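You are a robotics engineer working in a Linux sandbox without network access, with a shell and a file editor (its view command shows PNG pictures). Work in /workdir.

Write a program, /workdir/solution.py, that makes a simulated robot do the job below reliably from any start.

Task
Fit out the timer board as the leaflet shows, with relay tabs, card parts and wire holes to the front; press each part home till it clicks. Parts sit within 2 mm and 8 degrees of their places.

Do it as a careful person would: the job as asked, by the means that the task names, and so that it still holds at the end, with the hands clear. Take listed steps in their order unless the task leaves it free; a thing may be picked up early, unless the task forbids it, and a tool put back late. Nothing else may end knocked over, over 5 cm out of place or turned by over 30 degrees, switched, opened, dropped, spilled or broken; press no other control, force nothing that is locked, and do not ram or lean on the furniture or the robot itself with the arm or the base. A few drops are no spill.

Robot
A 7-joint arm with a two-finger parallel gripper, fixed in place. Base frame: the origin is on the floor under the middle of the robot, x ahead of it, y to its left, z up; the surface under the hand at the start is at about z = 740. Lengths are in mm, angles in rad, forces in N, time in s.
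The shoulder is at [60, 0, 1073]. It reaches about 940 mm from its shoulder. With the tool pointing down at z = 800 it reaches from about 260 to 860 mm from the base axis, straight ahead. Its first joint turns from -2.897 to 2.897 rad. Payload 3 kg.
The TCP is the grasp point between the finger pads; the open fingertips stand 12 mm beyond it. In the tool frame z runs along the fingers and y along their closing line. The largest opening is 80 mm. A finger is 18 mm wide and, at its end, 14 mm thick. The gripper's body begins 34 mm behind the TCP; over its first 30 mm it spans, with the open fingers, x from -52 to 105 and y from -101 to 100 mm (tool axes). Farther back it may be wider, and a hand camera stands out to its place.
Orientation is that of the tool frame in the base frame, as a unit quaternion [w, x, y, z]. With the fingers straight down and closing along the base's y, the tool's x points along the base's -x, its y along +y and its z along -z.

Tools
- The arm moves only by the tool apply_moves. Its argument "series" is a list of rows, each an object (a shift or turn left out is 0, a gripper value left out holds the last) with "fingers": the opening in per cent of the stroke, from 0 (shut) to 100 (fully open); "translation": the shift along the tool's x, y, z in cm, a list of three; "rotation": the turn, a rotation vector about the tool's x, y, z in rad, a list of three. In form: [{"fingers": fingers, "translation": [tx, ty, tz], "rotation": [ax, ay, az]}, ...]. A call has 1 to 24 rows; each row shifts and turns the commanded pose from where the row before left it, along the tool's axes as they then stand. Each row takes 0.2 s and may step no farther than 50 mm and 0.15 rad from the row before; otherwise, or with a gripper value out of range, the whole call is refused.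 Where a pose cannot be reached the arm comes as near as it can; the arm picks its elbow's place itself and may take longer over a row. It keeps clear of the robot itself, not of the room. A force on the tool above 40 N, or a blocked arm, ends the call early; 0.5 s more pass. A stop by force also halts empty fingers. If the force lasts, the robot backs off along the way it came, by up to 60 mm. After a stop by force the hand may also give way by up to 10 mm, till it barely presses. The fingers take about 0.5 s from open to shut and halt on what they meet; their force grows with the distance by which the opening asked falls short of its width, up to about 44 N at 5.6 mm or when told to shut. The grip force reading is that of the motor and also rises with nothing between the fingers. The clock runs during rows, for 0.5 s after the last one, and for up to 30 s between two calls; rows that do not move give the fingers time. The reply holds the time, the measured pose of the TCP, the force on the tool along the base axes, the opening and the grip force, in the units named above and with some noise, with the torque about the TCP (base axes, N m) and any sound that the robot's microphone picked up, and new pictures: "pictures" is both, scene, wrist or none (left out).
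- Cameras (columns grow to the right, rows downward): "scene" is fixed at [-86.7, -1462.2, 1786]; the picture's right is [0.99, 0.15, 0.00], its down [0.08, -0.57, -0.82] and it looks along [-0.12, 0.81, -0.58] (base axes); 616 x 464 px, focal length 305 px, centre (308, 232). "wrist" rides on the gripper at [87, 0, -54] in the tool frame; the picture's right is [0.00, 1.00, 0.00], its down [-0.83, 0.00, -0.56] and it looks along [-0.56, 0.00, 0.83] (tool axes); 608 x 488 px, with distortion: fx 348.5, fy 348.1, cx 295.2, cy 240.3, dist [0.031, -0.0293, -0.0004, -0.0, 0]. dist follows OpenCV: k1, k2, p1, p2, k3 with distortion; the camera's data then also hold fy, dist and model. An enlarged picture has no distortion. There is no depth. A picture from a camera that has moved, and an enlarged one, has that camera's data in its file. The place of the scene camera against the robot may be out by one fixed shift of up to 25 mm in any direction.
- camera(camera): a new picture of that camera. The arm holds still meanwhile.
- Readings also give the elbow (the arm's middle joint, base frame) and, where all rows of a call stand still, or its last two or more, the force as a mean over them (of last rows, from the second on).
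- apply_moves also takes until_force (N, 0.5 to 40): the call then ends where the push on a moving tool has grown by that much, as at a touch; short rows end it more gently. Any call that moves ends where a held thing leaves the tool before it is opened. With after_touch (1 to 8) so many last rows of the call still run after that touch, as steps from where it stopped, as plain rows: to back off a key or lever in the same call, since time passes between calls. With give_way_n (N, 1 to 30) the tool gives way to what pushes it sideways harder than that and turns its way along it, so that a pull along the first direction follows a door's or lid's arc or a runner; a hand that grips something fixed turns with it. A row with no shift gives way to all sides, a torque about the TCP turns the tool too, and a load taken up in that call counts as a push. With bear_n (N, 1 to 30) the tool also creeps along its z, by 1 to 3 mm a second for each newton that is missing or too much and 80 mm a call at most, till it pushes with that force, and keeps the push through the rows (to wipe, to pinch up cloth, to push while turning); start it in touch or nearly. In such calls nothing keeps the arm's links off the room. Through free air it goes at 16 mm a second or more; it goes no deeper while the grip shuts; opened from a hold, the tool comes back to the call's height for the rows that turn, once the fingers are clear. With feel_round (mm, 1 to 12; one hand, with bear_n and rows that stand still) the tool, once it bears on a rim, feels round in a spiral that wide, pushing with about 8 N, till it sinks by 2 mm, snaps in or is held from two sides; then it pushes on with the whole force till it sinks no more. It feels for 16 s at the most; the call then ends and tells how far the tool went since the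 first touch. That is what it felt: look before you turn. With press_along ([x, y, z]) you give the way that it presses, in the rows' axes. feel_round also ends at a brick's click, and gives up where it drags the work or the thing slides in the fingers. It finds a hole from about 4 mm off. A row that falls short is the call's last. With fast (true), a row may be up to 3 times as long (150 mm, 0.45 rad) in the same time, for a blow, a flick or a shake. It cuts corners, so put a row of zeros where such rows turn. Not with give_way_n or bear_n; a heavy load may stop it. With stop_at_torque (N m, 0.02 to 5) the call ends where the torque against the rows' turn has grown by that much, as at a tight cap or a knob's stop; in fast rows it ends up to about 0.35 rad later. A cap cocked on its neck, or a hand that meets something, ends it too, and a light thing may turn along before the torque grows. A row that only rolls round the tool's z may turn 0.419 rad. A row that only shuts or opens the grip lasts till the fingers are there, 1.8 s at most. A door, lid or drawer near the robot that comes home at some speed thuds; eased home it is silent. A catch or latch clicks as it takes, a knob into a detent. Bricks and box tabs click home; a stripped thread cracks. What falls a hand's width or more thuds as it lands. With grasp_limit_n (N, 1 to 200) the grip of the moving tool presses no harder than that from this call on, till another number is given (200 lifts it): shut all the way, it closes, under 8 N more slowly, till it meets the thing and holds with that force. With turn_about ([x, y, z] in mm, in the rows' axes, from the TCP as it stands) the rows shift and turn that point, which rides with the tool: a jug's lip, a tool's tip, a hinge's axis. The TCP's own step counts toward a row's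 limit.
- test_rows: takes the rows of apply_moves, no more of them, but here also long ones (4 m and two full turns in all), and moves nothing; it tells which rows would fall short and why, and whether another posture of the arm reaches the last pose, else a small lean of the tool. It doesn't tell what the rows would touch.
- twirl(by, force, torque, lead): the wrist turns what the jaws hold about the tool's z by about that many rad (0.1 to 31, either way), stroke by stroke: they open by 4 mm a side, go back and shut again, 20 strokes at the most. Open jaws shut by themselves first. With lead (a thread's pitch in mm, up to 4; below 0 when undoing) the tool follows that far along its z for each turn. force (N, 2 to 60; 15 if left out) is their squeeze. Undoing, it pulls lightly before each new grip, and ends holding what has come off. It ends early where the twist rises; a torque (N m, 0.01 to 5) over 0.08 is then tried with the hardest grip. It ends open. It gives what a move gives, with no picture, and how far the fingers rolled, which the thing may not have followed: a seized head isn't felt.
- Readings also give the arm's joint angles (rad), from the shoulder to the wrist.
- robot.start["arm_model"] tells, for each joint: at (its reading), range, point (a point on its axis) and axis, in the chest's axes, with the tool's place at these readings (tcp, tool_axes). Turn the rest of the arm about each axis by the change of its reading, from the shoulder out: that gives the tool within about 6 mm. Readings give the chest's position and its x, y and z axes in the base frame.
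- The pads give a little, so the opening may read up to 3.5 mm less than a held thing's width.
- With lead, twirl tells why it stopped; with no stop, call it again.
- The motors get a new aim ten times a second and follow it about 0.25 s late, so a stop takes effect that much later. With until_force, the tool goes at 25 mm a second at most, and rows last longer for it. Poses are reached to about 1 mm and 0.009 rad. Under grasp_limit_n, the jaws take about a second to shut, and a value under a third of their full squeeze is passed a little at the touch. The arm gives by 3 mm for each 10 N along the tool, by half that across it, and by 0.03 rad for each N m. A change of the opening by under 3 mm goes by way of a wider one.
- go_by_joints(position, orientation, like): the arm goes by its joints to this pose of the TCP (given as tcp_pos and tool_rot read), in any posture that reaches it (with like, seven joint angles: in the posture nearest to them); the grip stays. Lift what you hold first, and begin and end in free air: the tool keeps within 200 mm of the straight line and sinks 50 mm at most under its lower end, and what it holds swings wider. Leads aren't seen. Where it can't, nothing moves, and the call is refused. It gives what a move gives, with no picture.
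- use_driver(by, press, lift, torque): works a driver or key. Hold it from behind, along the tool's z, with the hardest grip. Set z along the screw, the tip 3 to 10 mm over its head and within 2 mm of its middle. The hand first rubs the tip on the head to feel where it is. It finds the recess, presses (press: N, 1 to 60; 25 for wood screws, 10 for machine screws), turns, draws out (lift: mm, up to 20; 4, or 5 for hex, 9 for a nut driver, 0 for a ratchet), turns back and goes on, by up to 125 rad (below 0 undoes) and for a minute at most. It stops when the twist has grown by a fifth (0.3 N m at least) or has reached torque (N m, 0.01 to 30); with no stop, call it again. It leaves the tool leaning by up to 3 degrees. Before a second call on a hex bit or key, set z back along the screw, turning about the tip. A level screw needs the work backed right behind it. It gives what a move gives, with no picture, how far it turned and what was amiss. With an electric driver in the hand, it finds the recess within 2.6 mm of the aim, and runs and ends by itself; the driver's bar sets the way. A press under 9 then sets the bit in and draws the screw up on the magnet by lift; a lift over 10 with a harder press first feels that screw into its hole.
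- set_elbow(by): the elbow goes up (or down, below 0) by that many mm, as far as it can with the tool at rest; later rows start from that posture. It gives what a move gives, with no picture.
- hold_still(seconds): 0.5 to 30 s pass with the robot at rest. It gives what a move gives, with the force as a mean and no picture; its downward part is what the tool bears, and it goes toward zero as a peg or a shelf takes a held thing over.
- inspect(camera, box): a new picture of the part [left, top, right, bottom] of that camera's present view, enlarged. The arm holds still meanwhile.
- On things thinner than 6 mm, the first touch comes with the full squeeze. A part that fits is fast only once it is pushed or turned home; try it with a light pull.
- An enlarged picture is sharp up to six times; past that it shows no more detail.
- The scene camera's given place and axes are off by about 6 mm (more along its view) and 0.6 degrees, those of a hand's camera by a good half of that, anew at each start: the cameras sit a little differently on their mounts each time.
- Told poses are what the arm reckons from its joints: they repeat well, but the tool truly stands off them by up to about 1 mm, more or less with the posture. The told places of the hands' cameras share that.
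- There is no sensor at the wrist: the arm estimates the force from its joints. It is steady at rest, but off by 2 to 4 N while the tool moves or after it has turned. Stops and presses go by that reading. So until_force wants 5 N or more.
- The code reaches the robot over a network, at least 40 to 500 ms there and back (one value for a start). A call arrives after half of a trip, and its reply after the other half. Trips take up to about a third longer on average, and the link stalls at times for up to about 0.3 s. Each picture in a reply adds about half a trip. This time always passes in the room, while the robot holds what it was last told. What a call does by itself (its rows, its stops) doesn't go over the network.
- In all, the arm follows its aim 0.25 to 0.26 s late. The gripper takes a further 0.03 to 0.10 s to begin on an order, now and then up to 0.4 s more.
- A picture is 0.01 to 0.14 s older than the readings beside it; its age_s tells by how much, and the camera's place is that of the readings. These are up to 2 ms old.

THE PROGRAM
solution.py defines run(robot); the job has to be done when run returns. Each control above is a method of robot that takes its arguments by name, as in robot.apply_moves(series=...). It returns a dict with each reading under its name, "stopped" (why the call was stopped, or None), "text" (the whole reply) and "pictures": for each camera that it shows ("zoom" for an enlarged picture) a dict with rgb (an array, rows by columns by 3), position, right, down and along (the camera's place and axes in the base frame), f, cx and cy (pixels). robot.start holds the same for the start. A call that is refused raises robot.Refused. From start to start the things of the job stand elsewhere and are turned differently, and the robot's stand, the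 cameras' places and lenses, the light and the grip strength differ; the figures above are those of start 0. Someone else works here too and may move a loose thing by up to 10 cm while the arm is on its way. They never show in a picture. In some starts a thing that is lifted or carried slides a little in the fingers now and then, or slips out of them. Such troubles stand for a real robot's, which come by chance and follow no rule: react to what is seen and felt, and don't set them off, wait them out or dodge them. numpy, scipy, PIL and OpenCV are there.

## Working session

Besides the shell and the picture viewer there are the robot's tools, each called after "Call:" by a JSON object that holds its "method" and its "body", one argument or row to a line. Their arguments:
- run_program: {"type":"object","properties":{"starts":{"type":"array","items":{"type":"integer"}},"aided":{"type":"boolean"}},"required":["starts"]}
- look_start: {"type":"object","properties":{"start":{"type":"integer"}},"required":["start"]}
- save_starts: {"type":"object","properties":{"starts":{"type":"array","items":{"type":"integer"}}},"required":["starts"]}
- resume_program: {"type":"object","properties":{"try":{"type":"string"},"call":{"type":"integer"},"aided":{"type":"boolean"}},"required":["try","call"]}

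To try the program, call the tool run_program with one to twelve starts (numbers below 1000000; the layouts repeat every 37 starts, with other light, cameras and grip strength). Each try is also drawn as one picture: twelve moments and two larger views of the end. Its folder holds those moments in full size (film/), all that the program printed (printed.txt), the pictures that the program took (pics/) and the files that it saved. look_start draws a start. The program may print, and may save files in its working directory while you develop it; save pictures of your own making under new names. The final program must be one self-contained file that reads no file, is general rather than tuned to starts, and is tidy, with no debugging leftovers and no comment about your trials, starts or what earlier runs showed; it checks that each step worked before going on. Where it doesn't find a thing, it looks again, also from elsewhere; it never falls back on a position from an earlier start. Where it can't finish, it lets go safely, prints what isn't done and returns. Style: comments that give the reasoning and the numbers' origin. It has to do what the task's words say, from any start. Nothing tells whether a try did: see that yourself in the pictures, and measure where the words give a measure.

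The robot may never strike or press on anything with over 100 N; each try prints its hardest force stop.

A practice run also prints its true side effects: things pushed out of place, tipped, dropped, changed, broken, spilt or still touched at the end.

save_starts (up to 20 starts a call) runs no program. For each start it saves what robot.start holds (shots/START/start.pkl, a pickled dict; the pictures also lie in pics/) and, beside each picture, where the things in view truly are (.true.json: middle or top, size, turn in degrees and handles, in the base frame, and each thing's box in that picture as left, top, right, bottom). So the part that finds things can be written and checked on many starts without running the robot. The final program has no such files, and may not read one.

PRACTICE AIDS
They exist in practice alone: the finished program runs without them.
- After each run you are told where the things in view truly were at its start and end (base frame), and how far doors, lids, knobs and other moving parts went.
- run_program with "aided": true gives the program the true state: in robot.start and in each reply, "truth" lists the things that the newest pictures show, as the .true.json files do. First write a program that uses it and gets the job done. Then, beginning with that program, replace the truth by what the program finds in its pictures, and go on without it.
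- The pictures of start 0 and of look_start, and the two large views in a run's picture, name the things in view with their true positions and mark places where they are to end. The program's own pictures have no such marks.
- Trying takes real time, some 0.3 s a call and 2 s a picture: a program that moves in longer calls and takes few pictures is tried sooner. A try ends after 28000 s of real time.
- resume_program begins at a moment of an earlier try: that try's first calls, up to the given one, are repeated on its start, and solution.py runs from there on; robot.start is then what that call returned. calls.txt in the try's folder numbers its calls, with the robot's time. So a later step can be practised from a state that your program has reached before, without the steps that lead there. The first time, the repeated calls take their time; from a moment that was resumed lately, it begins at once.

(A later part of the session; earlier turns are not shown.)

```bash
cd /workdir && cat src/50_bench.py src/60_scene.py
```

```text
# ---------------------------------------------------------------------------------------------
# Finding the board, calibrating the camera on it, and finding the leaflet
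# ---------------------------------------------------------------------------------------------
def nudged(frame, values):
    """A pose shifted by values[:3] and turned about its own origin by values[3:6] (base axes)."""
    return pose(frame[:3, 3] + values[:3], turn(values[3:6]) @ frame[:3, :3])


def match_board(shot, centre, size, cell, headings):
    green = np.uint8(tone_of(shot.rgb, "green") > 0.1)
    near_green = cv2.dilate(green, np.ones((int(14 * shot.scale(centre)) + 3,) * 2)) > 0
    return match_outlines([shot], [near_green & ~shot.cover(shot.fingers(), 8)], flat_outlines(BOARD),
                          grid_around(pose(centre), size, size, cell), headings)[0]


def find_board(arm):
    """Look from where the hand is, then further and further to both sides."""
    start = np.arctan2(arm.tool[1, 3], arm.tool[0, 3])
    for side in (None, 0.5, -0.5, 1.0, -1.0, 0.0, 1.5, -1.5):
        if side is not None:
            now = np.arctan2(arm.tool[1, 3], arm.tool[0, 3])
            arc = np.linspace(now, np.clip(start + side, -1.9, 1.9), 4)[1:]
            arm.go(*[pose((480 * np.cos(a), 480 * np.sin(a), BENCH_Z + 330), tool_rotation(a, 0.15))
                     for a in arc], picture=True)
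        centre = arm.shot.on_level(arm.shot.centre, BENCH_Z) * (1, 1, 0) + BENCH_Z * Z
        facing = np.arctan2(centre[1], centre[0]) - np.pi / 2
        score, board = match_board(arm.shot, centre, 900, 2.5, facing + np.radians(np.arange(-90, 91, 3)))
        if score > 0.27:                # a board in view scores over 0.3, anything else under 0.2
            return board
    raise Trouble("the board is nowhere to be seen")


def calibrate(camera, shots, board):
    """Find the camera's true mount and lens, and the board's pose, from several views of it."""
    marks = corners_of([solid for solid in BOARD if solid.tone])
    sightings = []
    for shot in shots:
        # Each view is first matched by itself, as the told camera is several mm off.
        score, rough = match_board(shot, board[:3, 3], 360, 2.0,
                                   heading_of(board) + np.radians(np.arange(-4, 4.1, 2)))
        values, share = fit([shot], BOARD, lambda v, _: nudged(rough, v), [5, 5, 10, 0.01, 0.01, 0.03],
                            (4, 3, 2, 1, 1))
        if score > 0.2 and share > 0.4:
            pixels = shot.project(carry(nudged(rough, values), marks))
            seen = shot.inside(pixels)
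            sightings.append((shot, marks[seen], pixels[seen]))
    if len(sightings) < 5:
        raise Trouble("too few clear views of the board to calibrate the camera")

    def place(values, _=None):
        camera.mount, camera.lens = nudged(np.eye(4), values), 1 + values[6]
        return nudged(board, np.r_[values[7:10], 0, 0, values[10]])

    def misses(values):
        frame = place(values)
        return np.concatenate([(shot.project(carry(frame, points)) - pixels).ravel()
                               for shot, points, pixels in sightings])

    spread = np.array([6, 6, 6, 0.01, 0.01, 0.01, 0.005, 20, 20, 10, 0.05])
    values = least_squares(misses, np.zeros(11), x_scale=spread, loss="soft_l1").x
    values, share = fit([shot for shot, _, _ in sightings], BOARD, place, spread, (2, 1, 0.7, 0.5, 0.7),
                        start=values)
    if share < 0.5:
        raise Trouble("the board's outlines don't fit the pictures")
    return place(values)


def measure_colour_cast(camera, shots, board):
    """The bench between the board and its neighbours is plain grey."""
    spots = carry(board, [(x, y, 0) for x in (-160, 155) for y in range(-90, 60, 6)])
    colours = []
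    for shot in shots:
        pixels = shot.project(spots)
        columns, rows = np.int32(pixels[shot.inside(pixels, 2)]).T
        colours.append(shot.raw[rows, columns] + 1.0)
    colours = np.vstack(colours)
    camera.gains = np.float32(np.median(colours.mean(1, keepdims=True) / colours, 0))


def find_leaflet(shots, board):
    """The leaflet's pose: a coarse search for its bright foot and side edges, then a fit."""
    rim = [(x, 0, 1.5) for x in range(-195, 200, 15)]
    inward = [(0, 5, 7)] * len(rim)
    for side in (-1, 1):
        rim += [(210 * side, 190 * s, 265 * s) for s in np.linspace(0.03, 0.5, 8)]
        inward += [(-6 * side, 0, 0)] * 8
    rim, inward = np.array(rim, float), np.array(inward, float)
    offsets = np.array([(x, y, 0) for x in range(-200, 201, 5) for y in range(90, 240, 4)])
    lights = [cv2.GaussianBlur(tone_of(shot.rgb, "light"), (0, 0), 1.5) for shot in shots]
    counts = [np.float32(~shot.cover(shot.fingers() + moved(BOARD + FIXTURES, board), 3)) for shot in shots]
    best = (-np.inf, None)
    for heading in np.radians(np.arange(-16, 17, 2)):
        facing, score = turn(heading * Z), 0
        for shot, light, count in zip(shots, lights, counts):
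            pixels = [np.float32(shot.project(carry(board, offsets[:, None] + points @ facing.T)))
                      for points in (rim + inward, rim - inward * (1, 1, 0))]
            inner, outer, inner_counts, outer_counts = (
                cv2.remap(image, p[..., 0], p[..., 1], cv2.INTER_LINEAR) for image in (light, count) for p in pixels)
            score = score + np.sum((inner - outer).clip(-0.2, 0.2) * inner_counts * outer_counts, 1)
        best = max(best, (score.max(), board @ pose(offsets[score.argmax()], facing)), key=first)
    values, _ = fit(shots, [LEAFLET], lambda v, _: nudged(best[1], np.r_[v[:2], 0, 0, 0, v[2]]),
                    [10, 10, 0.05], (7, 5, 3, 3))
    return nudged(best[1], np.r_[values[:2], 0, 0, 0, values[2]])


# ---------------------------------------------------------------------------------------------
# The scene: what is where, moving through it, and finding the parts in it
# ---------------------------------------------------------------------------------------------
# The six ways to rest on a face, upright first.
ATTITUDES = [turn(np.pi / 2 * axis) for axis in (0 * X, X, -X, Y, -Y, 2 * X)]
RESTING = np.array([turn(yaw * Z) @ face for face in ATTITUDES for yaw in np.radians(np.arange(0, 360, 10))])
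ASKEW = Rotation.random(3000, random_state=1).as_matrix()


class Part:
    def __init__(self, kind, frame):
        self.kind, self.frame = kind, frame
        self.seated, self.stays_free = False, False

    @property
    def solids(self):
        return moved(self.kind.solids, self.frame)

    @property
    def middle(self):
        return carry(self.frame, self.kind.middle)


def levelled(kind, frame):
    """Of a round part's equal poses, the one whose y axis is level."""
    if kind.round_about is None:
        return frame
    axis = frame[:3, :3] @ kind.round_about
    across = np.cross(Z, axis)
    if norm(across) < 0.05:
        return frame
    spin = swing(frame[:3, 1], across * np.sign(across @ frame[:3, 1] or 1))
    return turned_about(carry(frame, kind.middle), spin) @ frame


def refine(shots, kind, frame, spread, reaches, blockers):
    """Fit a part's pose, from a guess and how far off (three shifts, three turns) that may be."""
    centred, back = frame @ pose(kind.middle), pose(-kind.middle)
    values, share = fit(shots, kind.solids, lambda v, _: nudged(centred, v) @ back, spread, reaches, blockers)
    return share, nudged(centred, values) @ back


def markings_seen(shots, kind, frame, blockers):
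    """Votes for a pose by the markings on a part's front: for where one shows, against where not."""
    votes = 0
    for shot in shots:
        points, normals, tones = outline_points(shot, moved(kind.solids, frame), shot.fingers() + blockers)
        step = 0.8 * shot.scale(frame[:3, 3])
        columns, rows = np.int32((shot.project(points) + step * normals).clip(0, shot.size - 1)).T
        marked = np.char.startswith(tones, "not") & colour_mask(shot, kind.hue)[rows, columns]
        if marked.any():
            votes += np.sum(find_edges(shot, shot.rgb, points[marked], normals[marked], tones[marked], step)[1] - 0.3)
    return votes


def triangulate(shots, pixels):
    """The point nearest to one ray of each shot."""
    rays = [shot.rays(pixel) for shot, pixel in zip(shots, pixels)]
    across = [np.eye(3) - np.outer(ray, ray) / (ray @ ray) for ray in rays]
    return np.linalg.solve(sum(across), sum(a @ shot.eye for a, shot in zip(across, shots)))


def silhouette_guesses(shots, patches, kinds, rotations, count):
    """The kinds and poses whose silhouettes reach as far as the patches do, in 16 directions."""
    centre = triangulate(shots, [patch.mean(0) for patch in patches])
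    compass = np.array([(np.cos(a), np.sin(a)) for a in np.arange(16) * np.pi / 8])
    walls, heights = [], []             # planes through the eye that touch a patch
    for shot, patch in zip(shots, patches):
        reach = ((patch - shot.centre) @ compass.T).max(0) + 0.5
        normals = np.c_[compass, -reach / shot.f] @ shot.frame[:3, :3].T
        walls.append(normals / norm(normals, axis=1, keepdims=True))
        heights.append(walls[-1] @ (shot.eye - centre))
    walls, heights, guesses = np.vstack(walls), np.concatenate(heights), []
    for kind in kinds:
        corners = corners_of([solid for solid in kind.solids if solid.tone == kind.hue]) - kind.middle
        gaps = heights - np.array([(walls @ rotation @ corners.T).max(1) for rotation in rotations])
        weights = np.ones_like(gaps)
        for _ in range(4):              # reweighted, as glare or a neighbour may hide one side
            shifts = np.linalg.solve(np.einsum("rw,wi,wj->rij", weights, walls, walls),
                                     ((weights * gaps) @ walls)[..., None])[..., 0]
            misses = gaps - shifts @ walls.T
            weights = 1 / (1 + misses ** 2)
        # Upright wins a tie; the ball in the dish can't show which way up the dish is.
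        scores = np.log1p(misses ** 2).mean(1) + (10 if kind is DISH else 0.02) * (1 - rotations[:, 2, 2])
        guesses += [(score, kind, pose(centre + shift, rotation) @ pose(-kind.middle))
                    for score, shift, rotation in zip(scores, shifts, rotations)]
    chosen = []
    for _, kind, frame in sorted(guesses, key=first):
        axes = np.eye(3) if kind.round_about is None else kind.round_about
        if all(kind is not other or norm((frame - known)[:3, :3] @ axes) > 0.6 for other, known in chosen):
            chosen.append((kind, frame))
            if len(chosen) == count:
                break
    return chosen


class Scene:
    def __init__(self, arm):
        self.arm, self.parts = arm, []
        self.held, self.in_hand = None, None        # the part in the fingers, and its pose in the tool
        self.mishaps = []                           # tool poses at which something went wrong
        self.board, self.leaflet = find_board(arm), None

    # -- what is where

    def solids(self, without=()):
        solids = moved(BOARD + FIXTURES + [BENCH], self.board)
        if self.leaflet is not None:
            solids.append(LEAFLET_STAND.moved(self.leaflet))
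        for part in self.parts:
            if part is not self.held and part not in without:
                solids += part.solids
        return solids

    def obstacles(self, without=()):
        return Obstacles(self.solids(without))

    def around(self, point, without=()):
        """What may hide something near a point."""
        return self.obstacles(without).near(point, 70).solids

    def on_bench(self, point):
        x, y, _ = carry(inv(self.board), point)
        return BENCH_LEFT - 10 < x < BENCH_RIGHT + 10 and BENCH_FRONT - 10 < y < 280

    def loose(self, kind=None):
        """The parts of the kit, or of one kind, that aren't home yet."""
        return [part for part in self.parts if part.kind.hold and not part.seated and kind in (None, part.kind)]

    def missing(self, kind):
        return sum(step[0] is kind for step in STEPS) > sum(part.kind is kind for part in self.parts)

    # -- moving

    def travel(self, target, **options):
        """Up, across and down to a pose, as low as leaves room round the hand and its load."""
        arm, obstacles, bench = self.arm, self.obstacles(), self.board[2, 3]
        hand = HAND + finger_solids(round(max(arm.gap, options.get("opening", 0))))
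        if self.held:
            hand = hand + moved(self.held.kind.solids, self.in_hand)
        corners = corners_of(hand)
        if abs(arm.reply["joint angles"][2]) > 0.55:        # the elbow has sagged to one side
            arm.take(arm.robot.set_elbow(by=200))

        def raised(tool, floor):
            return shifted(tool, max(bench + floor - carry(tool, corners)[:, 2].min(), 0) * Z)

        # 55 mm passes over any loose part, also one that has been moved since it was seen.
        for floor in (55, 85, 120, 160, 210, 280):
            path = [raised(tool, floor) for tool in [arm.aim] + arm.line(arm.aim, target, 20)]
            height = max(tool[2, 3] for tool in path[1:-1] or path) if floor > 55 else 0
            ends = [shifted(tool, max(height - tool[2, 3], 0) * Z) for tool in (path[0], path[-1])]
            if all(obstacles.clearance(hand, tool) > 10 and carry(tool, corners)[:, 2].min() > bench + 50
                   for tool in arm.line(*ends, 20)):
                break
        # Repeating a corner makes the arm pause there, where it would otherwise cut it.
        corners = [tool for end, goal in zip(ends, (arm.aim, target)) for tool in
                   ([end, end] if end[2, 3] > goal[2, 3] + 1 else [end])]
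        arm.go(*corners, target, **options)

    def viewpoints(self, point, headings, pitches, distance):
        """For each heading that allows it, a pose with a free sight of a point."""
        obstacles = self.obstacles([part for part in self.parts if norm(part.middle - point) < 12])
        above = point + np.arange(4, 60, 2)[:, None] * Z
        sight = above[np.argmax(obstacles.room(above) > 1)]         # the point may lie in a socket
        for heading in headings:
            for pitch in pitches:
                tool = viewing_pose(point, heading, pitch, distance)
                joints = self.arm.posture(tool)
                if (joints is not None and self.arm.strain(joints) < 0.6
                        and obstacles.clearance(HAND + finger_solids(OPEN), tool) > 15
                        and not obstacles.hide(carry(tool, CAMERA_ON_TOOL[:3, 3]), sight)):
                    yield heading, tool
                    break

    def look_at(self, spot, heading, pitch, distance):
        """A picture of a spot (board frame) from about a heading (from straight ahead), or None."""
        ahead = heading_of(self.board) + np.pi / 2
        for _, tool in self.viewpoints(carry(self.board, spot), ahead + heading + np.array([0, 0.3, -0.3]),
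                                       pitch - np.array([0, 0.25, 0.5, 0.7]), distance):
            self.travel(tool, picture=True)
            return self.arm.shot
        return None

    # -- finding things

    def get_bearings(self):
        """Find the leaflet, calibrate the camera on the board, and find what lies about."""
        shots = self.survey(0)
        measure_colour_cast(self.arm.camera, shots, self.board)
        self.leaflet = find_leaflet(shots, self.board)
        close = [self.look_at((0, -5, 35), *view) for view in (
            (-1.3, 0.35, 230), (-0.7, -0.1, 220), (0, 0.5, 210), (0, -0.3, 230), (0.7, 0.1, 195), (1.5, 0.35, 230))]
        self.board = calibrate(self.arm.camera, shots + [shot for shot in close if shot], self.board)
        self.leaflet = find_leaflet(shots, self.board)
        self.take_stock(shots)

    def survey(self, attempt):
        """Three pictures that cover the bench; each attempt sees it from another side."""
        y, heading, pitch = ((10, 0, 0.35), (-20, 1.3, 0.3), (60, 0, 0.1), (-20, -1.2, 0.3))[attempt % 4]
        shots = [self.look_at((x, y, 35), heading, pitch, 390) for x in (-270, 0, 270)]
        return [shot for shot in shots if shot]

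    def printed_or_fingers(self, shot):
        """The mask of the fingers and the leaflet's pictures, which begin well above its foot."""
        return shot.cover(shot.fingers() + [LEAFLET.moved(self.leaflet @ pose((0, 12, 10)))], 3)

    def known(self, shot, hue):
        """The mask of all that is known to show a colour."""
        solids = [solid for part in self.parts if part.kind.hue == hue for solid in part.solids]
        if hue == "lime":
            solids += moved([box(*socket, poles * POLE + 3, 13, BOARD_TOP, RIM)
                             for poles, socket in enumerate(BLOCK_SOCKETS, 2)], self.board)
        hidden = self.printed_or_fingers(shot) | shot.cover(solids, int(2 + 1.5 * shot.scale(self.board[:3, 3])))
        if hue in ("orange", "yellow"):  # the board stands on brass pillars
            hidden |= shot.cover([UNDER_BOARD.moved(self.board)]) & ~shot.cover([BOARD[0].moved(self.board)])
        return hidden

    def take_stock(self, shots):
        """Examine all that survey pictures show and the scene doesn't hold yet."""
        tried = []
        for shot, hue in itertools.product(shots, HUE_ANGLES):
            contacts = shot.cover(moved(BOARD[3:6], self.board))    # gold on green blurs to lime and yellow
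            hidden = self.known(shot, hue) | contacts & (hue in ("lime", "yellow"))
            for patch in sorted(colour_patches(shot, hue, hidden), key=len, reverse=True):
                spot = shot.on_level(patch.mean(0), self.board[2, 3] + 22)
                explained = self.known(shot, hue)[patch[:, 1], patch[:, 0]].mean() > 0.5
                if (len(patch) / shot.scale(spot) ** 2 > 50 and self.on_bench(spot) and not explained
                        and shot.inside(patch, 2).all()
                        and not any(hue == other and norm(spot - place) < 20 for other, place in tried)):
                    tried.append((hue, spot))
                    self.examine(spot, [kind for kind in KINDS if kind.hue == hue])
        for kind in (FUSE, SINK):
            for spot in self.metal_spots(shots, kind):
                if self.missing(kind) and all(norm(part.middle - spot) > 15 for part in self.parts):
                    self.examine(spot, [kind])

    def metal_spots(self, shots, kind):
        """Where a part without a colour may be: on plain faces, edges that nothing known explains."""
        if kind is FUSE:
            yield from carry(self.board, np.array(FUSE_NESTS) + kind.middle)
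        if not self.missing(kind):
            return
        bench = box((BENCH_LEFT + BENCH_RIGHT) / 2, 40, BENCH_RIGHT - BENCH_LEFT - 16, -2 * BENCH_FRONT + 64, -1, 0)
        plates = [box(x, -15.5, 100, 180, 0, 5) for x in (RACK_X, TRAY_X)]
        faces = [box(x, -15.5, 90, 146, 4, 5) for x in (RACK_X, TRAY_X)]
        things = moved([solid for solid in BOARD[1:] + FIXTURES if solid.corners[:, 2].min() > 0], self.board)
        things += [solid for part in self.parts for solid in part.solids] + [LEAFLET_STAND.moved(self.leaflet)]
        peaks = []
        for shot in shots:
            def cover(solids, grow=0):
                return shot.cover(moved(solids, self.board), grow)
            rgb, scale = shot.rgb, shot.scale(self.board[:3, 3])
            light = tone_of(rgb, "light")
            edges = (np.hypot(cv2.Sobel(light, -1, 1, 0), cv2.Sobel(light, -1, 0, 1)) / 0.25 - 0.4).clip(0, 1)
            plain = cover([bench]) & ~cover(plates + FIXTURES[:2], 5) | cover(faces)
            # The board has its print; there it is grey that stands out, though glare looks the same.
            odd = edges * plain + 0.3 * (tone_of(rgb, "green") < 0.06) * cover([box(0, 0, 220, 140, 19, 20)])
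            odd = cv2.GaussianBlur(np.float32(odd * ~shot.cover(things + shot.fingers(), 5)), (0, 0),
                                   kind.size / 7 * scale)
            for row, column in np.argwhere((odd > 0.06) & (odd == cv2.dilate(odd, np.ones((25, 25))))):
                peaks.append((odd[row, column], shot.on_level((column, row), self.board[2, 3] + 15)))
        tried = []
        for _, spot in sorted(peaks, key=first, reverse=True):
            if len(tried) < 4 and all(norm(spot - other) > 30 for other in tried):
                tried.append(spot)
                yield spot

    def examine(self, spot, kinds):
        """Look closely at a spot from two sides, and add the part there to the scene."""
        hue, best, used = kinds[0].hue, (0, None, None), []
        span = 50 + max(kind.size for kind in kinds) * 0.9
        now = heading_and_lean(self.arm.aim)[0]
        headings = sorted(np.arange(16) * np.pi / 8, key=lambda heading: abs(wrap(heading - now)))
        views, shots, patches = list(self.viewpoints(spot, headings, (0.1, -0.2, 0.4, -0.4), 210)), [], []
        for _ in range(4):
            heading = next((h for h, _ in views if all(abs(wrap(h - other)) > 1.1 for other in used[-1:])
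                            and all(abs(wrap(h - other)) > 0.5 for other in used)), None)
            if heading is None:
                break
            used.append(heading)
            self.travel(dict(views)[heading])
            shot = self.arm.zoom(spot, span)
            if hue:
                near = [patch for patch in colour_patches(shot, hue, self.known(shot, hue))
                        if len(patch) / shot.scale(spot) ** 2 > 35]
                if not near and not shots and len(used) > 1:
                    break
                if not near:
                    continue
                patches.append(min(near, key=lambda patch: norm(patch.mean(0) - shot.project(spot))))
            shots.append(shot)
            if len(shots) > 1:
                best = max(best, self.recognise(shots[-2:], patches[-2:], spot, kinds), key=first)
                if best[0] > 0.62 or best[0] < 0.3 and not hue:
                    break
        share, kind, frame = best
        if share < 0.45:
            return None
        part = Part(kind, levelled(kind, frame))
        self.parts = [other for other in self.parts if other.seated or norm(other.middle - part.middle) > 8]
        self.parts.append(part)
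        return part

    def recognise(self, shots, patches, spot, kinds):
        """The best match to two close pictures: its share of outline found, its kind and its pose."""
        blockers, best = self.around(spot), (0, None, None)
        supports = Obstacles(blockers)

        def match(kind, frame, spread, reaches):
            share, frame = refine(shots, kind, frame, spread, reaches, blockers)
            corners = carry(frame, kind.corners)
            amiss = max(supports.room(corners).min(), self.board[2, 3] - corners[:, 2].min())
            share *= 2 if kind is DISH else 1                       # the ball's gloss blurs half its outline
            share -= 0.3 * np.clip((amiss - 2) / 3, 0, 1)           # afloat, or sunk in the bench
            return share - 0.04 * (1 - frame[2, 2]) * (kind is not FUSE), kind, frame

        for rotations in (RESTING, ASKEW):
            if patches:
                guesses = silhouette_guesses(shots, patches, kinds, rotations, 8)
            else:
                guesses = self.outline_guesses(shots, spot, kinds[0], rotations is ASKEW)
            rough = [match(kind, frame, [2, 2, 2, 0.15, 0.15, 0.15], (2.5, 1.2, 0.6)) for kind, frame in guesses]
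            fine = [match(kind, frame, [1, 1, 1, 0.1, 0.1, 0.1], (1, 0.6, 0.4, 0.4))
                    for _, kind, frame in sorted(rough, key=first, reverse=True)[:3]]
            best = max(best, *fine, key=first)
            if best[0] > 0.62:
                break
        share, kind, frame = best
        if kind is None or len(kind.twins) > 1:
            return best
        # The outline is the same from behind: the markings tell which way the part faces.
        _, _, turned = match(kind, frame @ pose(rotation=turn(np.pi * Z)), [1, 1, 1, 0.1, 0.1, 0.1], (0.6, 0.4, 0.4))
        return share, kind, max(frame, turned, key=lambda way: markings_seen(shots, kind, way, blockers))

    def outline_guesses(self, shots, spot, kind, askew):
        """Poses that match a metal part's outlines, at the heights that it may rest on."""
        found, others = [], [solid for part in self.parts for solid in part.solids]
        masks = [~shot.cover(shot.fingers() + others, 4)
                 & shot.cover([turned_piece([(-10, kind.size + 25), (10, kind.size + 25)]).moved(pose(spot))])
                 for shot in shots]
        for level in ((15, 20, 25, 30) if askew else (0, 5, 10)):
            grid = grid_around(pose((*spot[:2], self.board[2, 3] + level)), kind.size + 40, kind.size + 40, 0.8)
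            found += match_outlines(shots, masks, flat_outlines(kind.solids), grid, np.radians(np.arange(0, 180, 4)))
        return [(kind, frame) for _, frame in found]
```

```bash
cd /workdir && cat src/70_plan.py src/80_job.py
```

```text
# ---------------------------------------------------------------------------------------------
# Planning how to hold a part. All sockets leave room only for fingers in front of and behind the
# part. Where it can't be taken that way, or doesn't stand upright, it is first set down elsewhere.
# ---------------------------------------------------------------------------------------------
PLAY = 6.0                              # how much wider than the part the fingers open
STEEPEST = np.radians(61)               # the hand's lean at which it meets the bench
REGRASP = 2.5                           # the cost of setting a part down; an easy grasp costs about 0.5
SHALLOW = 2.0                           # a grip that costs more has only some 2 mm of the part


class Grip:
    """A way to hold a part: the tool's pose in the part's frame, and the width between the pads."""

    def __init__(self, tool, width, cost=0.0):
        self.tool, self.width, self.cost = tool, width, cost


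@functools.cache
def grips_of(kind, every):
    """The usual grips (from above, across the depth), or every one. Those turned alike are adjacent."""
    quarters = (0,) if kind.round_about is not None else (0, 1, 2, 3) if every else (0, 2)
    # The fingertips pass the middle of the piece held by 12 mm less `back`: the deeper, the safer.
    # Off the pads' middle, a grip gets past a neighbour, or keeps a leaning hand off the bench.
    asides = (0, -1.2, 1.2, -2.5, 2.5, -5, 5, -7.5, 7.5) if every else (0,)
    backs = (6, 8, 9.5, 10.5, 12, 14, 15.5) if every else (6, 8, 9.5)
    shifts = np.array([(aside, 0, -back) for aside in asides for back in backs])
    costs = 0.03 * (shifts[:, 0] ** 2 + (shifts[:, 2] + 6) ** 2)
    grips, itself, steps = [], Obstacles(kind.solids), np.linspace(-0.5, 0.5, 11)
    for quarter, pitch in itertools.product(quarters, range(-180, 180, 5) if every else range(-30, 31, 10)):
        rotation, width = tool_rotation(quarter * np.pi / 2, np.radians(pitch)), kind.hold[1 - quarter % 2]
        centred = pose(kind.hold[3] * Z, rotation)
        clear = itself.clearance(HAND + finger_solids(width + PLAY), centred, shifts) > 1
        # Some of the face (of a round part: of its line of contact) must lie 1.5 mm inside the pad.
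        along = np.cross(Z, rotation[:, 1]) * kind.hold[quarter % 2] * (kind is not PIN)
        face = np.array([u * along + v * kind.hold[2] * Z for u in steps for v in steps]) @ rotation
        pinched = np.any(np.all(abs(face - shifts[:, None] - 2.5 * Z) < (7.6, 1, 8.1), 2), 1)
        grips += [Grip(centred @ pose(shift), width, cost)
                  for shift, cost in zip(shifts[clear & pinched], costs[clear & pinched])]
    return grips


class Station:
    """A pose that a part rests in: each grip's cost there (inf: impossible), and the twin it is for."""

    def __init__(self, scene, obstacles, kind, frame, grips):
        arm = scene.arm
        self.costs, self.frames = np.full(len(grips), np.inf), np.zeros((len(grips), 4, 4))
        middle = carry(frame, kind.middle)
        by_fingers, by_hand = obstacles.near(middle, 75), obstacles.near(middle, 280)
        for _, group in itertools.groupby(range(len(grips)), key=lambda n: grips[n].tool[:3, :3].tobytes()):
            group = np.array(list(group))
            base = grips[group[0]]
            shifts = carry(inv(base.tool), [grips[number].tool[:3, 3] for number in group])
            for twin in kind.twins:
                tool = frame @ twin @ base.tool
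                lean, roll = np.arccos(np.clip(-tool[2, 2], -1, 1)), abs(tool[2, 1])
                if lean > STEEPEST or roll > 0.55:
                    continue
                fingers = by_fingers.clearance(finger_solids(base.width + PLAY), tool, shifts)
                if fingers.max() < 0.4:
                    continue
                body = by_hand.clearance(HAND, tool, shifts)
                costs = 1.2 * lean + 3 * roll + (1 - fingers / 3).clip(0) + 1.5 * (1 - body / 12).clip(0)
                costs[(fingers < 0.4) | (body < 2)] = np.inf
                joints = arm.posture(tool) if np.any(costs < self.costs[group]) else None
                if joints is not None and obstacles.room(arm.forearm(joints)).min() > 62:
                    eye = carry(tool, CAMERA_ON_TOOL[:3, 3]) + 25 * Z
                    costs += arm.strain(joints) + 0.6 * by_fingers.hide(eye, middle + 4 * Z)
                    costs += sum(norm((tool - mishap)[:3] * (1, 1, 1, 0.02)) < 0.5 for mishap in scene.mishaps)
                    better = costs < self.costs[group]
                    self.costs[group[better]], self.frames[group[better]] = costs[better], frame @ twin


def free_spots(scene, obstacles, count):
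    """The roomiest spots of the bench within easy reach, well apart."""
    grid = np.array([(x, y, 0) for x in range(BENCH_LEFT + 55, BENCH_RIGHT - 54, 10)
                     for y in range(BENCH_FRONT + 50, 70, 10)], float)
    spots = carry(scene.board, grid)
    standing = Obstacles([solid for solid in obstacles.solids if solid.corners[:, 2].max() > spots[0, 2] + 1])
    room = standing.room(spots + 4 * Z)
    merit = np.where(room > 30, room.clip(0, 60) - 0.1 * (abs(norm(spots[:, :2], axis=1) - 600) - 100).clip(0), 0)
    chosen = []
    while len(chosen) < count and merit.max() > 0:
        chosen.append(grid[merit.argmax()])
        merit[norm(spots - spots[merit.argmax()], axis=1) < 110] = 0
    return chosen


def resting_places(scene, obstacles, part, attitude):
    """Free poses that a part can be left in."""
    kind = part.kind
    nests = {PIN: PIN_NESTS, RED_CARD: CARD_NESTS, PURPLE_CARD: CARD_NESTS, FUSE: FUSE_NESTS}.get(kind)
    if nests and attitude == "upright":
        # A pin is let go with a good half of its stem in the holder, and drops the rest of the way.
        frames = [scene.board @ pose(nest + 4 * Z * (kind is PIN), turn(yaw * Z))
                  for nest in nests for yaw in ((0, np.pi) if kind.round_about is None else (0,))]
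        return [frame for frame in frames if all(norm(other.middle - carry(frame, kind.middle)) > 15
                                                 for other in scene.parts if other is not part)]
    if nests and kind is not PIN:
        return []
    spins = [turn(quarter * np.pi / 2 * Z) for quarter in range(1 if kind is PIN else 4)]
    # A lying part has its top to the left or right, as the free strips of the bench run that way.
    tips = {"upright": (0,), "lying": (-np.pi / 2, np.pi / 2), "upside down": (np.pi,)}[attitude]
    frames = []
    for spot, tip, spin in itertools.product(free_spots(scene, obstacles, 2), tips, spins):
        rotation = turn(tip * Y) @ spin
        centred = rotation @ kind.middle * (1, 1, 0) + (kind.corners @ rotation[2]).min() * Z
        frames.append(scene.board @ pose(spot - centred, rotation))
    return frames


class Move:
    """Take a part that rests at `start` with a grip, and leave it at `end` (`final`: its seat)."""

    def __init__(self, part, grip, start, end, final):
        self.part, self.grip, self.start, self.end, self.final = part, grip, start, end, final


def plan(scene, part, goal, ignored=()):
    """The first move of the cheapest way to bring a part to its seat, or None."""
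    kind, obstacles = part.kind, scene.obstacles([part, *ignored])
    for every in (False, True):
        grips = grips_of(kind, every)
        start, end = (Station(scene, obstacles, kind, frame, grips) for frame in (part.frame, goal))
        own = np.array([grip.cost for grip in grips])
        pressing = end.costs + own + 3 * (own - 0.6).clip(0)        # only a firm grip bears the push
        if (start.costs + pressing).min() < 1.5 + REGRASP:
            break
    if np.isinf(start.costs.min()) or np.isinf(end.costs.min()):
        return None
    # Backwards from the goal: what it costs, with the part held in each grip, to finish by a station.
    to_finish, obstacles = [(end, pressing)], scene.obstacles([part])
    for attitude in ("upright", "lying", "upside down"):
        cheapest = min((start.costs + costs).min() for _, costs in to_finish)
        if cheapest < (1.5 + REGRASP if attitude == "upright" else np.inf):
            break
        onward = np.min([costs for _, costs in to_finish], 0)
        for frame in resting_places(scene, obstacles, part, attitude):
            station = Station(scene, obstacles, kind, frame, grips)
            to_finish.append((station, own + station.costs + REGRASP + (station.costs + onward).min()))
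    station, costs = min(to_finish, key=lambda way: (start.costs + way[1]).min())
    best = (start.costs + costs).argmin()
    if np.isinf(start.costs[best] + costs[best]):
        return None
    return Move(part, grips[best], start.frames[best], station.frames[best], station is end)


def cheapest_rest(scene, part, grips, start_costs=0):
    """The cheapest of some grips to leave a part somewhere free with: its number and the pose there."""
    obstacles = scene.obstacles([part])
    for attitude in ("upright", "lying", "upside down"):
        stations = [Station(scene, obstacles, part.kind, frame, grips)
                    for frame in resting_places(scene, obstacles, part, attitude)]
        costs = np.array([station.costs + start_costs for station in stations])
        if np.isfinite(costs).any():
            station, number = np.unravel_index(costs.argmin(), costs.shape)
            return number, stations[station].frames[number]
    return None, None


def plan_aside(scene, part):
    """A move that takes a part into the open, or None."""
    grips = grips_of(part.kind, True)
    start = Station(scene, scene.obstacles([part]), part.kind, part.frame, grips)
    if np.isinf(start.costs.min()):
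        return None
    number, end = cheapest_rest(scene, part, grips, start.costs + [grip.cost for grip in grips])
    return None if end is None else Move(part, grips[number], start.frames[number], end, False)


def plan_clearing(scene, part, goal):
    """A move that takes away a neighbour which keeps a part from its seat, or None."""
    others = [other for other in scene.loose() if other is not part]
    move = plan(scene, part, goal, others)
    if move is None:
        return None
    hand = HAND + finger_solids(move.grip.width + PLAY) + moved(part.kind.solids, inv(move.grip.tool))
    rooms = {other: min(Obstacles(other.solids).clearance(hand, frame @ move.grip.tool)
                        for frame in (move.start, move.end)) for other in others}
    moves = (plan_aside(scene, other) for other in sorted(rooms, key=rooms.get) if rooms[other] < 2)
    return next(filter(None, moves), None)


def taking_cost(scene, obstacles, part):
    for every in (False, True):
        grips = grips_of(part.kind, every)
        cost = (Station(scene, obstacles, part.kind, part.frame, grips).costs + [grip.cost for grip in grips]).min()
        if cost < 2:
            break
    return cost


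def plan_ahead(scene, steps):
    """A move that brings out a part which those fitted before it would wall in, or None."""
    kinds = [kind for kind, _ in steps]
    for part in scene.loose():
        if part.kind in kinds[1:] and not part.stays_free:
            earlier = steps[:len(kinds) - 1 - kinds[::-1].index(part.kind)]
            gone = [other for other in scene.loose() if other is part or other.kind in dict(earlier)]
            fitted = [solid for kind, seat in earlier for solid in moved(kind.solids, scene.board @ pose(seat))]
            later = taking_cost(scene, Obstacles(scene.solids(gone) + fitted), part)
            now = taking_cost(scene, scene.obstacles([part]), part) if later > 2 else later
            part.stays_free = later < min(now + 0.7, np.inf)
            move = None if part.stays_free else plan_aside(scene, part)
            if move:
                return move
    return None


# ---------------------------------------------------------------------------------------------
# The job
# ---------------------------------------------------------------------------------------------
class Job:
    def __init__(self, arm):
        self.arm, self.scene, self.surveys = arm, Scene(arm), 0
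        self.scene.get_bearings()

    def fit_part(self, steps):
        """Do the first of the steps left. Each round acts on what is seen then, whatever went before."""
        name, troubles, self.surveys = steps[0][0].name, 0, 0
        for _ in range(20):
            tool = None
            try:
                move = self.next_move(steps)
                if move is None:
                    break
                tool = move.start @ move.grip.tool
                self.pick(move)
                tool = move.end @ move.grip.tool
                if move.final:
                    return self.press_home(move.end, move.grip.width)
                self.set_down(move.end, move.grip.width)
            except Trouble as trouble:
                print(f"{name}: {trouble}")
                self.free_hand()
                troubles += 1
                if troubles == 7:
                    break
                if tool is not None:
                    self.scene.mishaps.append(tool)
                if troubles % 2 == 0:       # something may have been put in the way
                    self.scene.take_stock(self.scene.survey(troubles // 2 - 1))
        raise Trouble(f"the {name} couldn't be found, taken or pressed home")

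    def next_move(self, steps):
        """What to move next: the step's part or one that has to make way. Looks round if need be."""
        scene, (kind, seat) = self.scene, steps[0]
        goal = scene.board @ pose(seat)
        move = plan_ahead(scene, steps)
        while move is None:
            wanted = sorted(scene.loose(kind), key=lambda part: norm(part.frame - goal))
            for part in wanted:
                if move is None and all(Obstacles(other.solids).clearance(kind.solids, goal) > 2
                                        for other in scene.loose() if other is not part):
                    move = plan(scene, part, goal)
            for part in wanted:
                move = move or plan_clearing(scene, part, goal)
            if move or self.surveys == 4:
                break
            scene.parts = [part for part in scene.parts if part not in wanted]
            scene.take_stock(scene.survey(self.surveys))
            self.surveys += 1
        return move

    # -- picking

    def pick(self, move):
        arm, scene, part, grip = self.arm, self.scene, move.part, move.grip
        part.frame = move.start
        scene.travel(shifted(part.frame @ grip.tool, 30 * Z), opening=grip.width + PLAY)
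        # A last look, from the posture of the grasp: the part may have been moved meanwhile.
        shot = arm.zoom(part.middle, part.kind.size + 30)
        share, frame = refine([shot], part.kind, part.frame, [1.5, 1.5, 0.3, 0.01, 0.01, 0.05],
                              (2, 1, 0.5, 0.6), scene.around(part.middle, [part]))
        if share < 0.45 or norm(carry(frame, part.kind.middle) - part.middle) > 4:
            self.look_again(part)
            raise Trouble("it isn't where it was")
        part.frame = frame
        tool = frame @ grip.tool
        arm.settle(shifted(tool, 20 * Z))
        if arm.shift(-20 * Z, step=3, until_force=8, rest=1) and arm.tool[2, 3] > tool[2, 3] + 1.5:
            arm.shift(30 * Z)
            self.look_again(part)
            raise Trouble("the hand met something on its way down")
        arm.settle(tool)
        if grip.cost > SHALLOW:             # take what depth there is: the fingertips may rest on a rim
            arm.shift(-2 * Z, step=1, rest=1)
        arm.follow([], opening=0, rest=1)
        if not self.holds(grip.width):
            arm.follow([], opening=grip.width + PLAY, rest=1)
            arm.shift(30 * Z, step=8)
            self.look_again(part)
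            raise Trouble("the fingers didn't close on it squarely")
        # The pads centre and square the part; only its place along their faces stays as it was.
        miss = (inv(arm.tool) @ tool)[:3, 3]
        scene.held, scene.in_hand = part, shifted(inv(grip.tool), miss * (1, 0, 1))
        stopped = arm.shift(20 * Z, step=4, until_force=25)
        if stopped or not self.holds(grip.width):
            self.let_go(grip.width)
            self.look_again(part)
            raise Trouble("it didn't come up with the hand")

    def holds(self, width):
        """The pads give, so the opening reads 0.7 to 1.8 mm less than the width held."""
        return max(width - 2.8, 0.4) < self.arm.gap < width + 0.5

    def look_again(self, part):
        scene = self.scene
        scene.parts.remove(part)
        scene.examine(part.middle, [kind for kind in KINDS if kind is part.kind or kind.hue and kind.hue == part.kind.hue])

    # -- placing

    def see_in_hand(self, width):
        """Measure the held part's pose in the hand, where it may have slid down or swung."""
        arm, scene, kind = self.arm, self.scene, self.scene.held.kind
        if not self.holds(width):
            raise Trouble("it has slipped in the fingers")
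        middle = carry(scene.in_hand, kind.middle)
        shot = arm.zoom(carry(arm.tool, middle), kind.size + 25)
        blockers, down = scene.around(carry(arm.tool, middle)), shot.tool[:3, :3].T @ -Z * (1, 0, 1)

        def match(guess, reaches):
            def place(values, _):
                return shot.tool @ turned_about(middle, values[3:]) @ shifted(guess, values[:3])
            values, share = fit([shot], kind.solids, place, [0.7, 0.5, 1, 0.01, 0.04, 0.01], reaches, blockers)
            return share, inv(shot.tool) @ place(values, shot)

        guesses = [shifted(turned_about(4 * Z, swung * Y) @ scene.in_hand, slid * down)
                   for slid in np.arange(-2, 13, 2) for swung in (-0.3, -0.15, 0, 0.15, 0.3)]
        likely = sorted((match(guess, (1.2,)) for guess in guesses), key=first, reverse=True)[:3]
        share, seen = match(scene.in_hand, (1.5, 0.8, 0.4, 0.5))
        share, seen = max([(share + 0.05, seen)] + [match(guess, (1.5, 0.8, 0.4, 0.5)) for _, guess in likely],
                          key=first)
        if share < 0.2:
            raise Trouble("it can't be made out in the fingers")
        scene.in_hand = seen

    def hover(self, goal, width, height):
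        """Hold the part over a pose, checked by eye. Returns the tool's pose for the part to be there."""
        arm, scene = self.arm, self.scene
        for _ in range(3):
            planned = goal @ inv(scene.in_hand)
            scene.travel(shifted(planned, height * Z))
            self.see_in_hand(width)
            tool, obstacles = goal @ inv(scene.in_hand), scene.obstacles()
            if (obstacles.clearance(HAND, tool) < 1
                    or obstacles.clearance(finger_solids(width + PLAY - 2), tool) < -1):
                raise Trouble("as it is held now, the hand would be in the way")
            if norm(turn_vector(tool @ inv(planned))) < 0.1:
                break
        return tool

    def press_home(self, goal, width):
        arm, scene, part = self.arm, self.scene, self.scene.held
        for _ in range(2):
            tool = self.hover(goal, width, 22)
            # The arm's own error varies by up to 1 mm with its posture; the board as seen from here shows it.
            blockers = [solid for other in scene.parts if other is not part for solid in other.solids]
            blockers += moved(part.kind.solids, arm.tool @ scene.in_hand)
            here = pose(goal[:3, 3])
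            values, share = fit([arm.look()], moved(BOARD, inv(here) @ scene.board), lambda v, _: nudged(here, v),
                                [0.7, 0.7, 0.5, 0.002, 0.002, 0.003], (1.5, 1, 0.6, 0.6), blockers)
            tool = shifted(tool, values[:3] * (share > 0.3))
            arm.settle(shifted(tool, 13 * Z))
            arm.sounds = ""
            # The catches give at 10 to 20 N, and the arm yields 1 mm to each 2 N. A harder push
            # follows only where the part has gone into its socket, not where it stands on the rim.
            arm.shift(-25 * Z, step=1.2, until_force=9 if part.kind is SINK else 21)
            if part.kind is not SINK and "snap" not in arm.sounds and arm.tool[2, 3] < tool[2, 3] + 6.5:
                arm.shift(-20 * Z, step=1.2, until_force=30)
            short = arm.tool[2, 3] - tool[2, 3]
            arm.shift(max(arm.tool[2, 3] - arm.aim[2, 3] - 1, 0) * Z, step=3, rest=1)
            # The heat sink has no catch: it is home once it has sunk into its 5 mm deep frame.
            if short < 2 if part.kind is SINK else "snap" in arm.sounds:
                self.let_go(width)
                part.frame, part.seated = goal, True
                return
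            print(f"{part.kind.name}: no click, {short:.1f} mm short")
            arm.shift((22 - short) * Z, step=3)
        raise Trouble("it doesn't click home")

    def set_down(self, goal, width):
        arm, part = self.arm, self.scene.held
        tool = self.hover(goal, width, 22)
        arm.settle(shifted(tool, 12 * Z))
        arm.shift(-13 * Z, step=1.2, until_force=6, rest=1)
        if arm.tool[2, 3] > tool[2, 3] + 3:
            arm.shift(20 * Z, step=4)
            raise Trouble("it met something as it was set down")
        self.let_go(width)
        self.look_again(part)

    def let_go(self, width):
        arm, scene = self.arm, self.scene
        if arm.gap > 0.4:
            scene.held.frame = arm.tool @ scene.in_hand
        scene.held = None
        arm.follow([], opening=width + PLAY, rest=1)
        arm.shift(30 * Z, step=8)

    def free_hand(self):
        """After trouble: leave what the fingers still hold on a free spot, lowered until it touches."""
        arm, scene, part = self.arm, self.scene, self.scene.held
        if part is None:
            return
        width = arm.gap + 1
        if arm.gap > 0.4:
            try:
                _, goal = cheapest_rest(scene, part, [Grip(inv(scene.in_hand), width)])
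                if goal is not None:
                    return self.set_down(goal, width)
            except Trouble as trouble:
                print(f"{part.kind.name}: {trouble}")
        if scene.held is None:
            return
        if arm.gap > 0.4:
            spot = carry(scene.board, free_spots(scene, scene.obstacles(), 1)[0])
            scene.travel(pose(spot + 75 * Z, tool_rotation(heading_of(scene.board) + np.pi)))
            arm.shift(-65 * Z, step=3, until_force=6)
            self.let_go(width)
            self.look_again(part)
        else:
            scene.parts.remove(part)
            scene.held = None
            arm.follow([], opening=OPEN / 2, rest=1)

    def withdraw(self):
        """Hand empty, open, and well above the board."""
        self.free_hand()
        self.scene.look_at((0, -40, 35), 0, 0.2, 350)


def run(robot):
    job, steps = None, list(STEPS)
    try:
        job = Job(Arm(robot))
        while steps:
            job.fit_part(steps)
            steps.pop(0)
    except (Trouble, robot.Refused) as trouble:
        print(f"Stopped: {trouble}. Not fitted: {', '.join(kind.name for kind, _ in steps)}.")
    try:
        if job:
            job.withdraw()
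    except (Trouble, robot.Refused) as trouble:
        print(f"The hand couldn't be withdrawn: {trouble}.")
    if not steps:
        print("All parts are fitted.")
```

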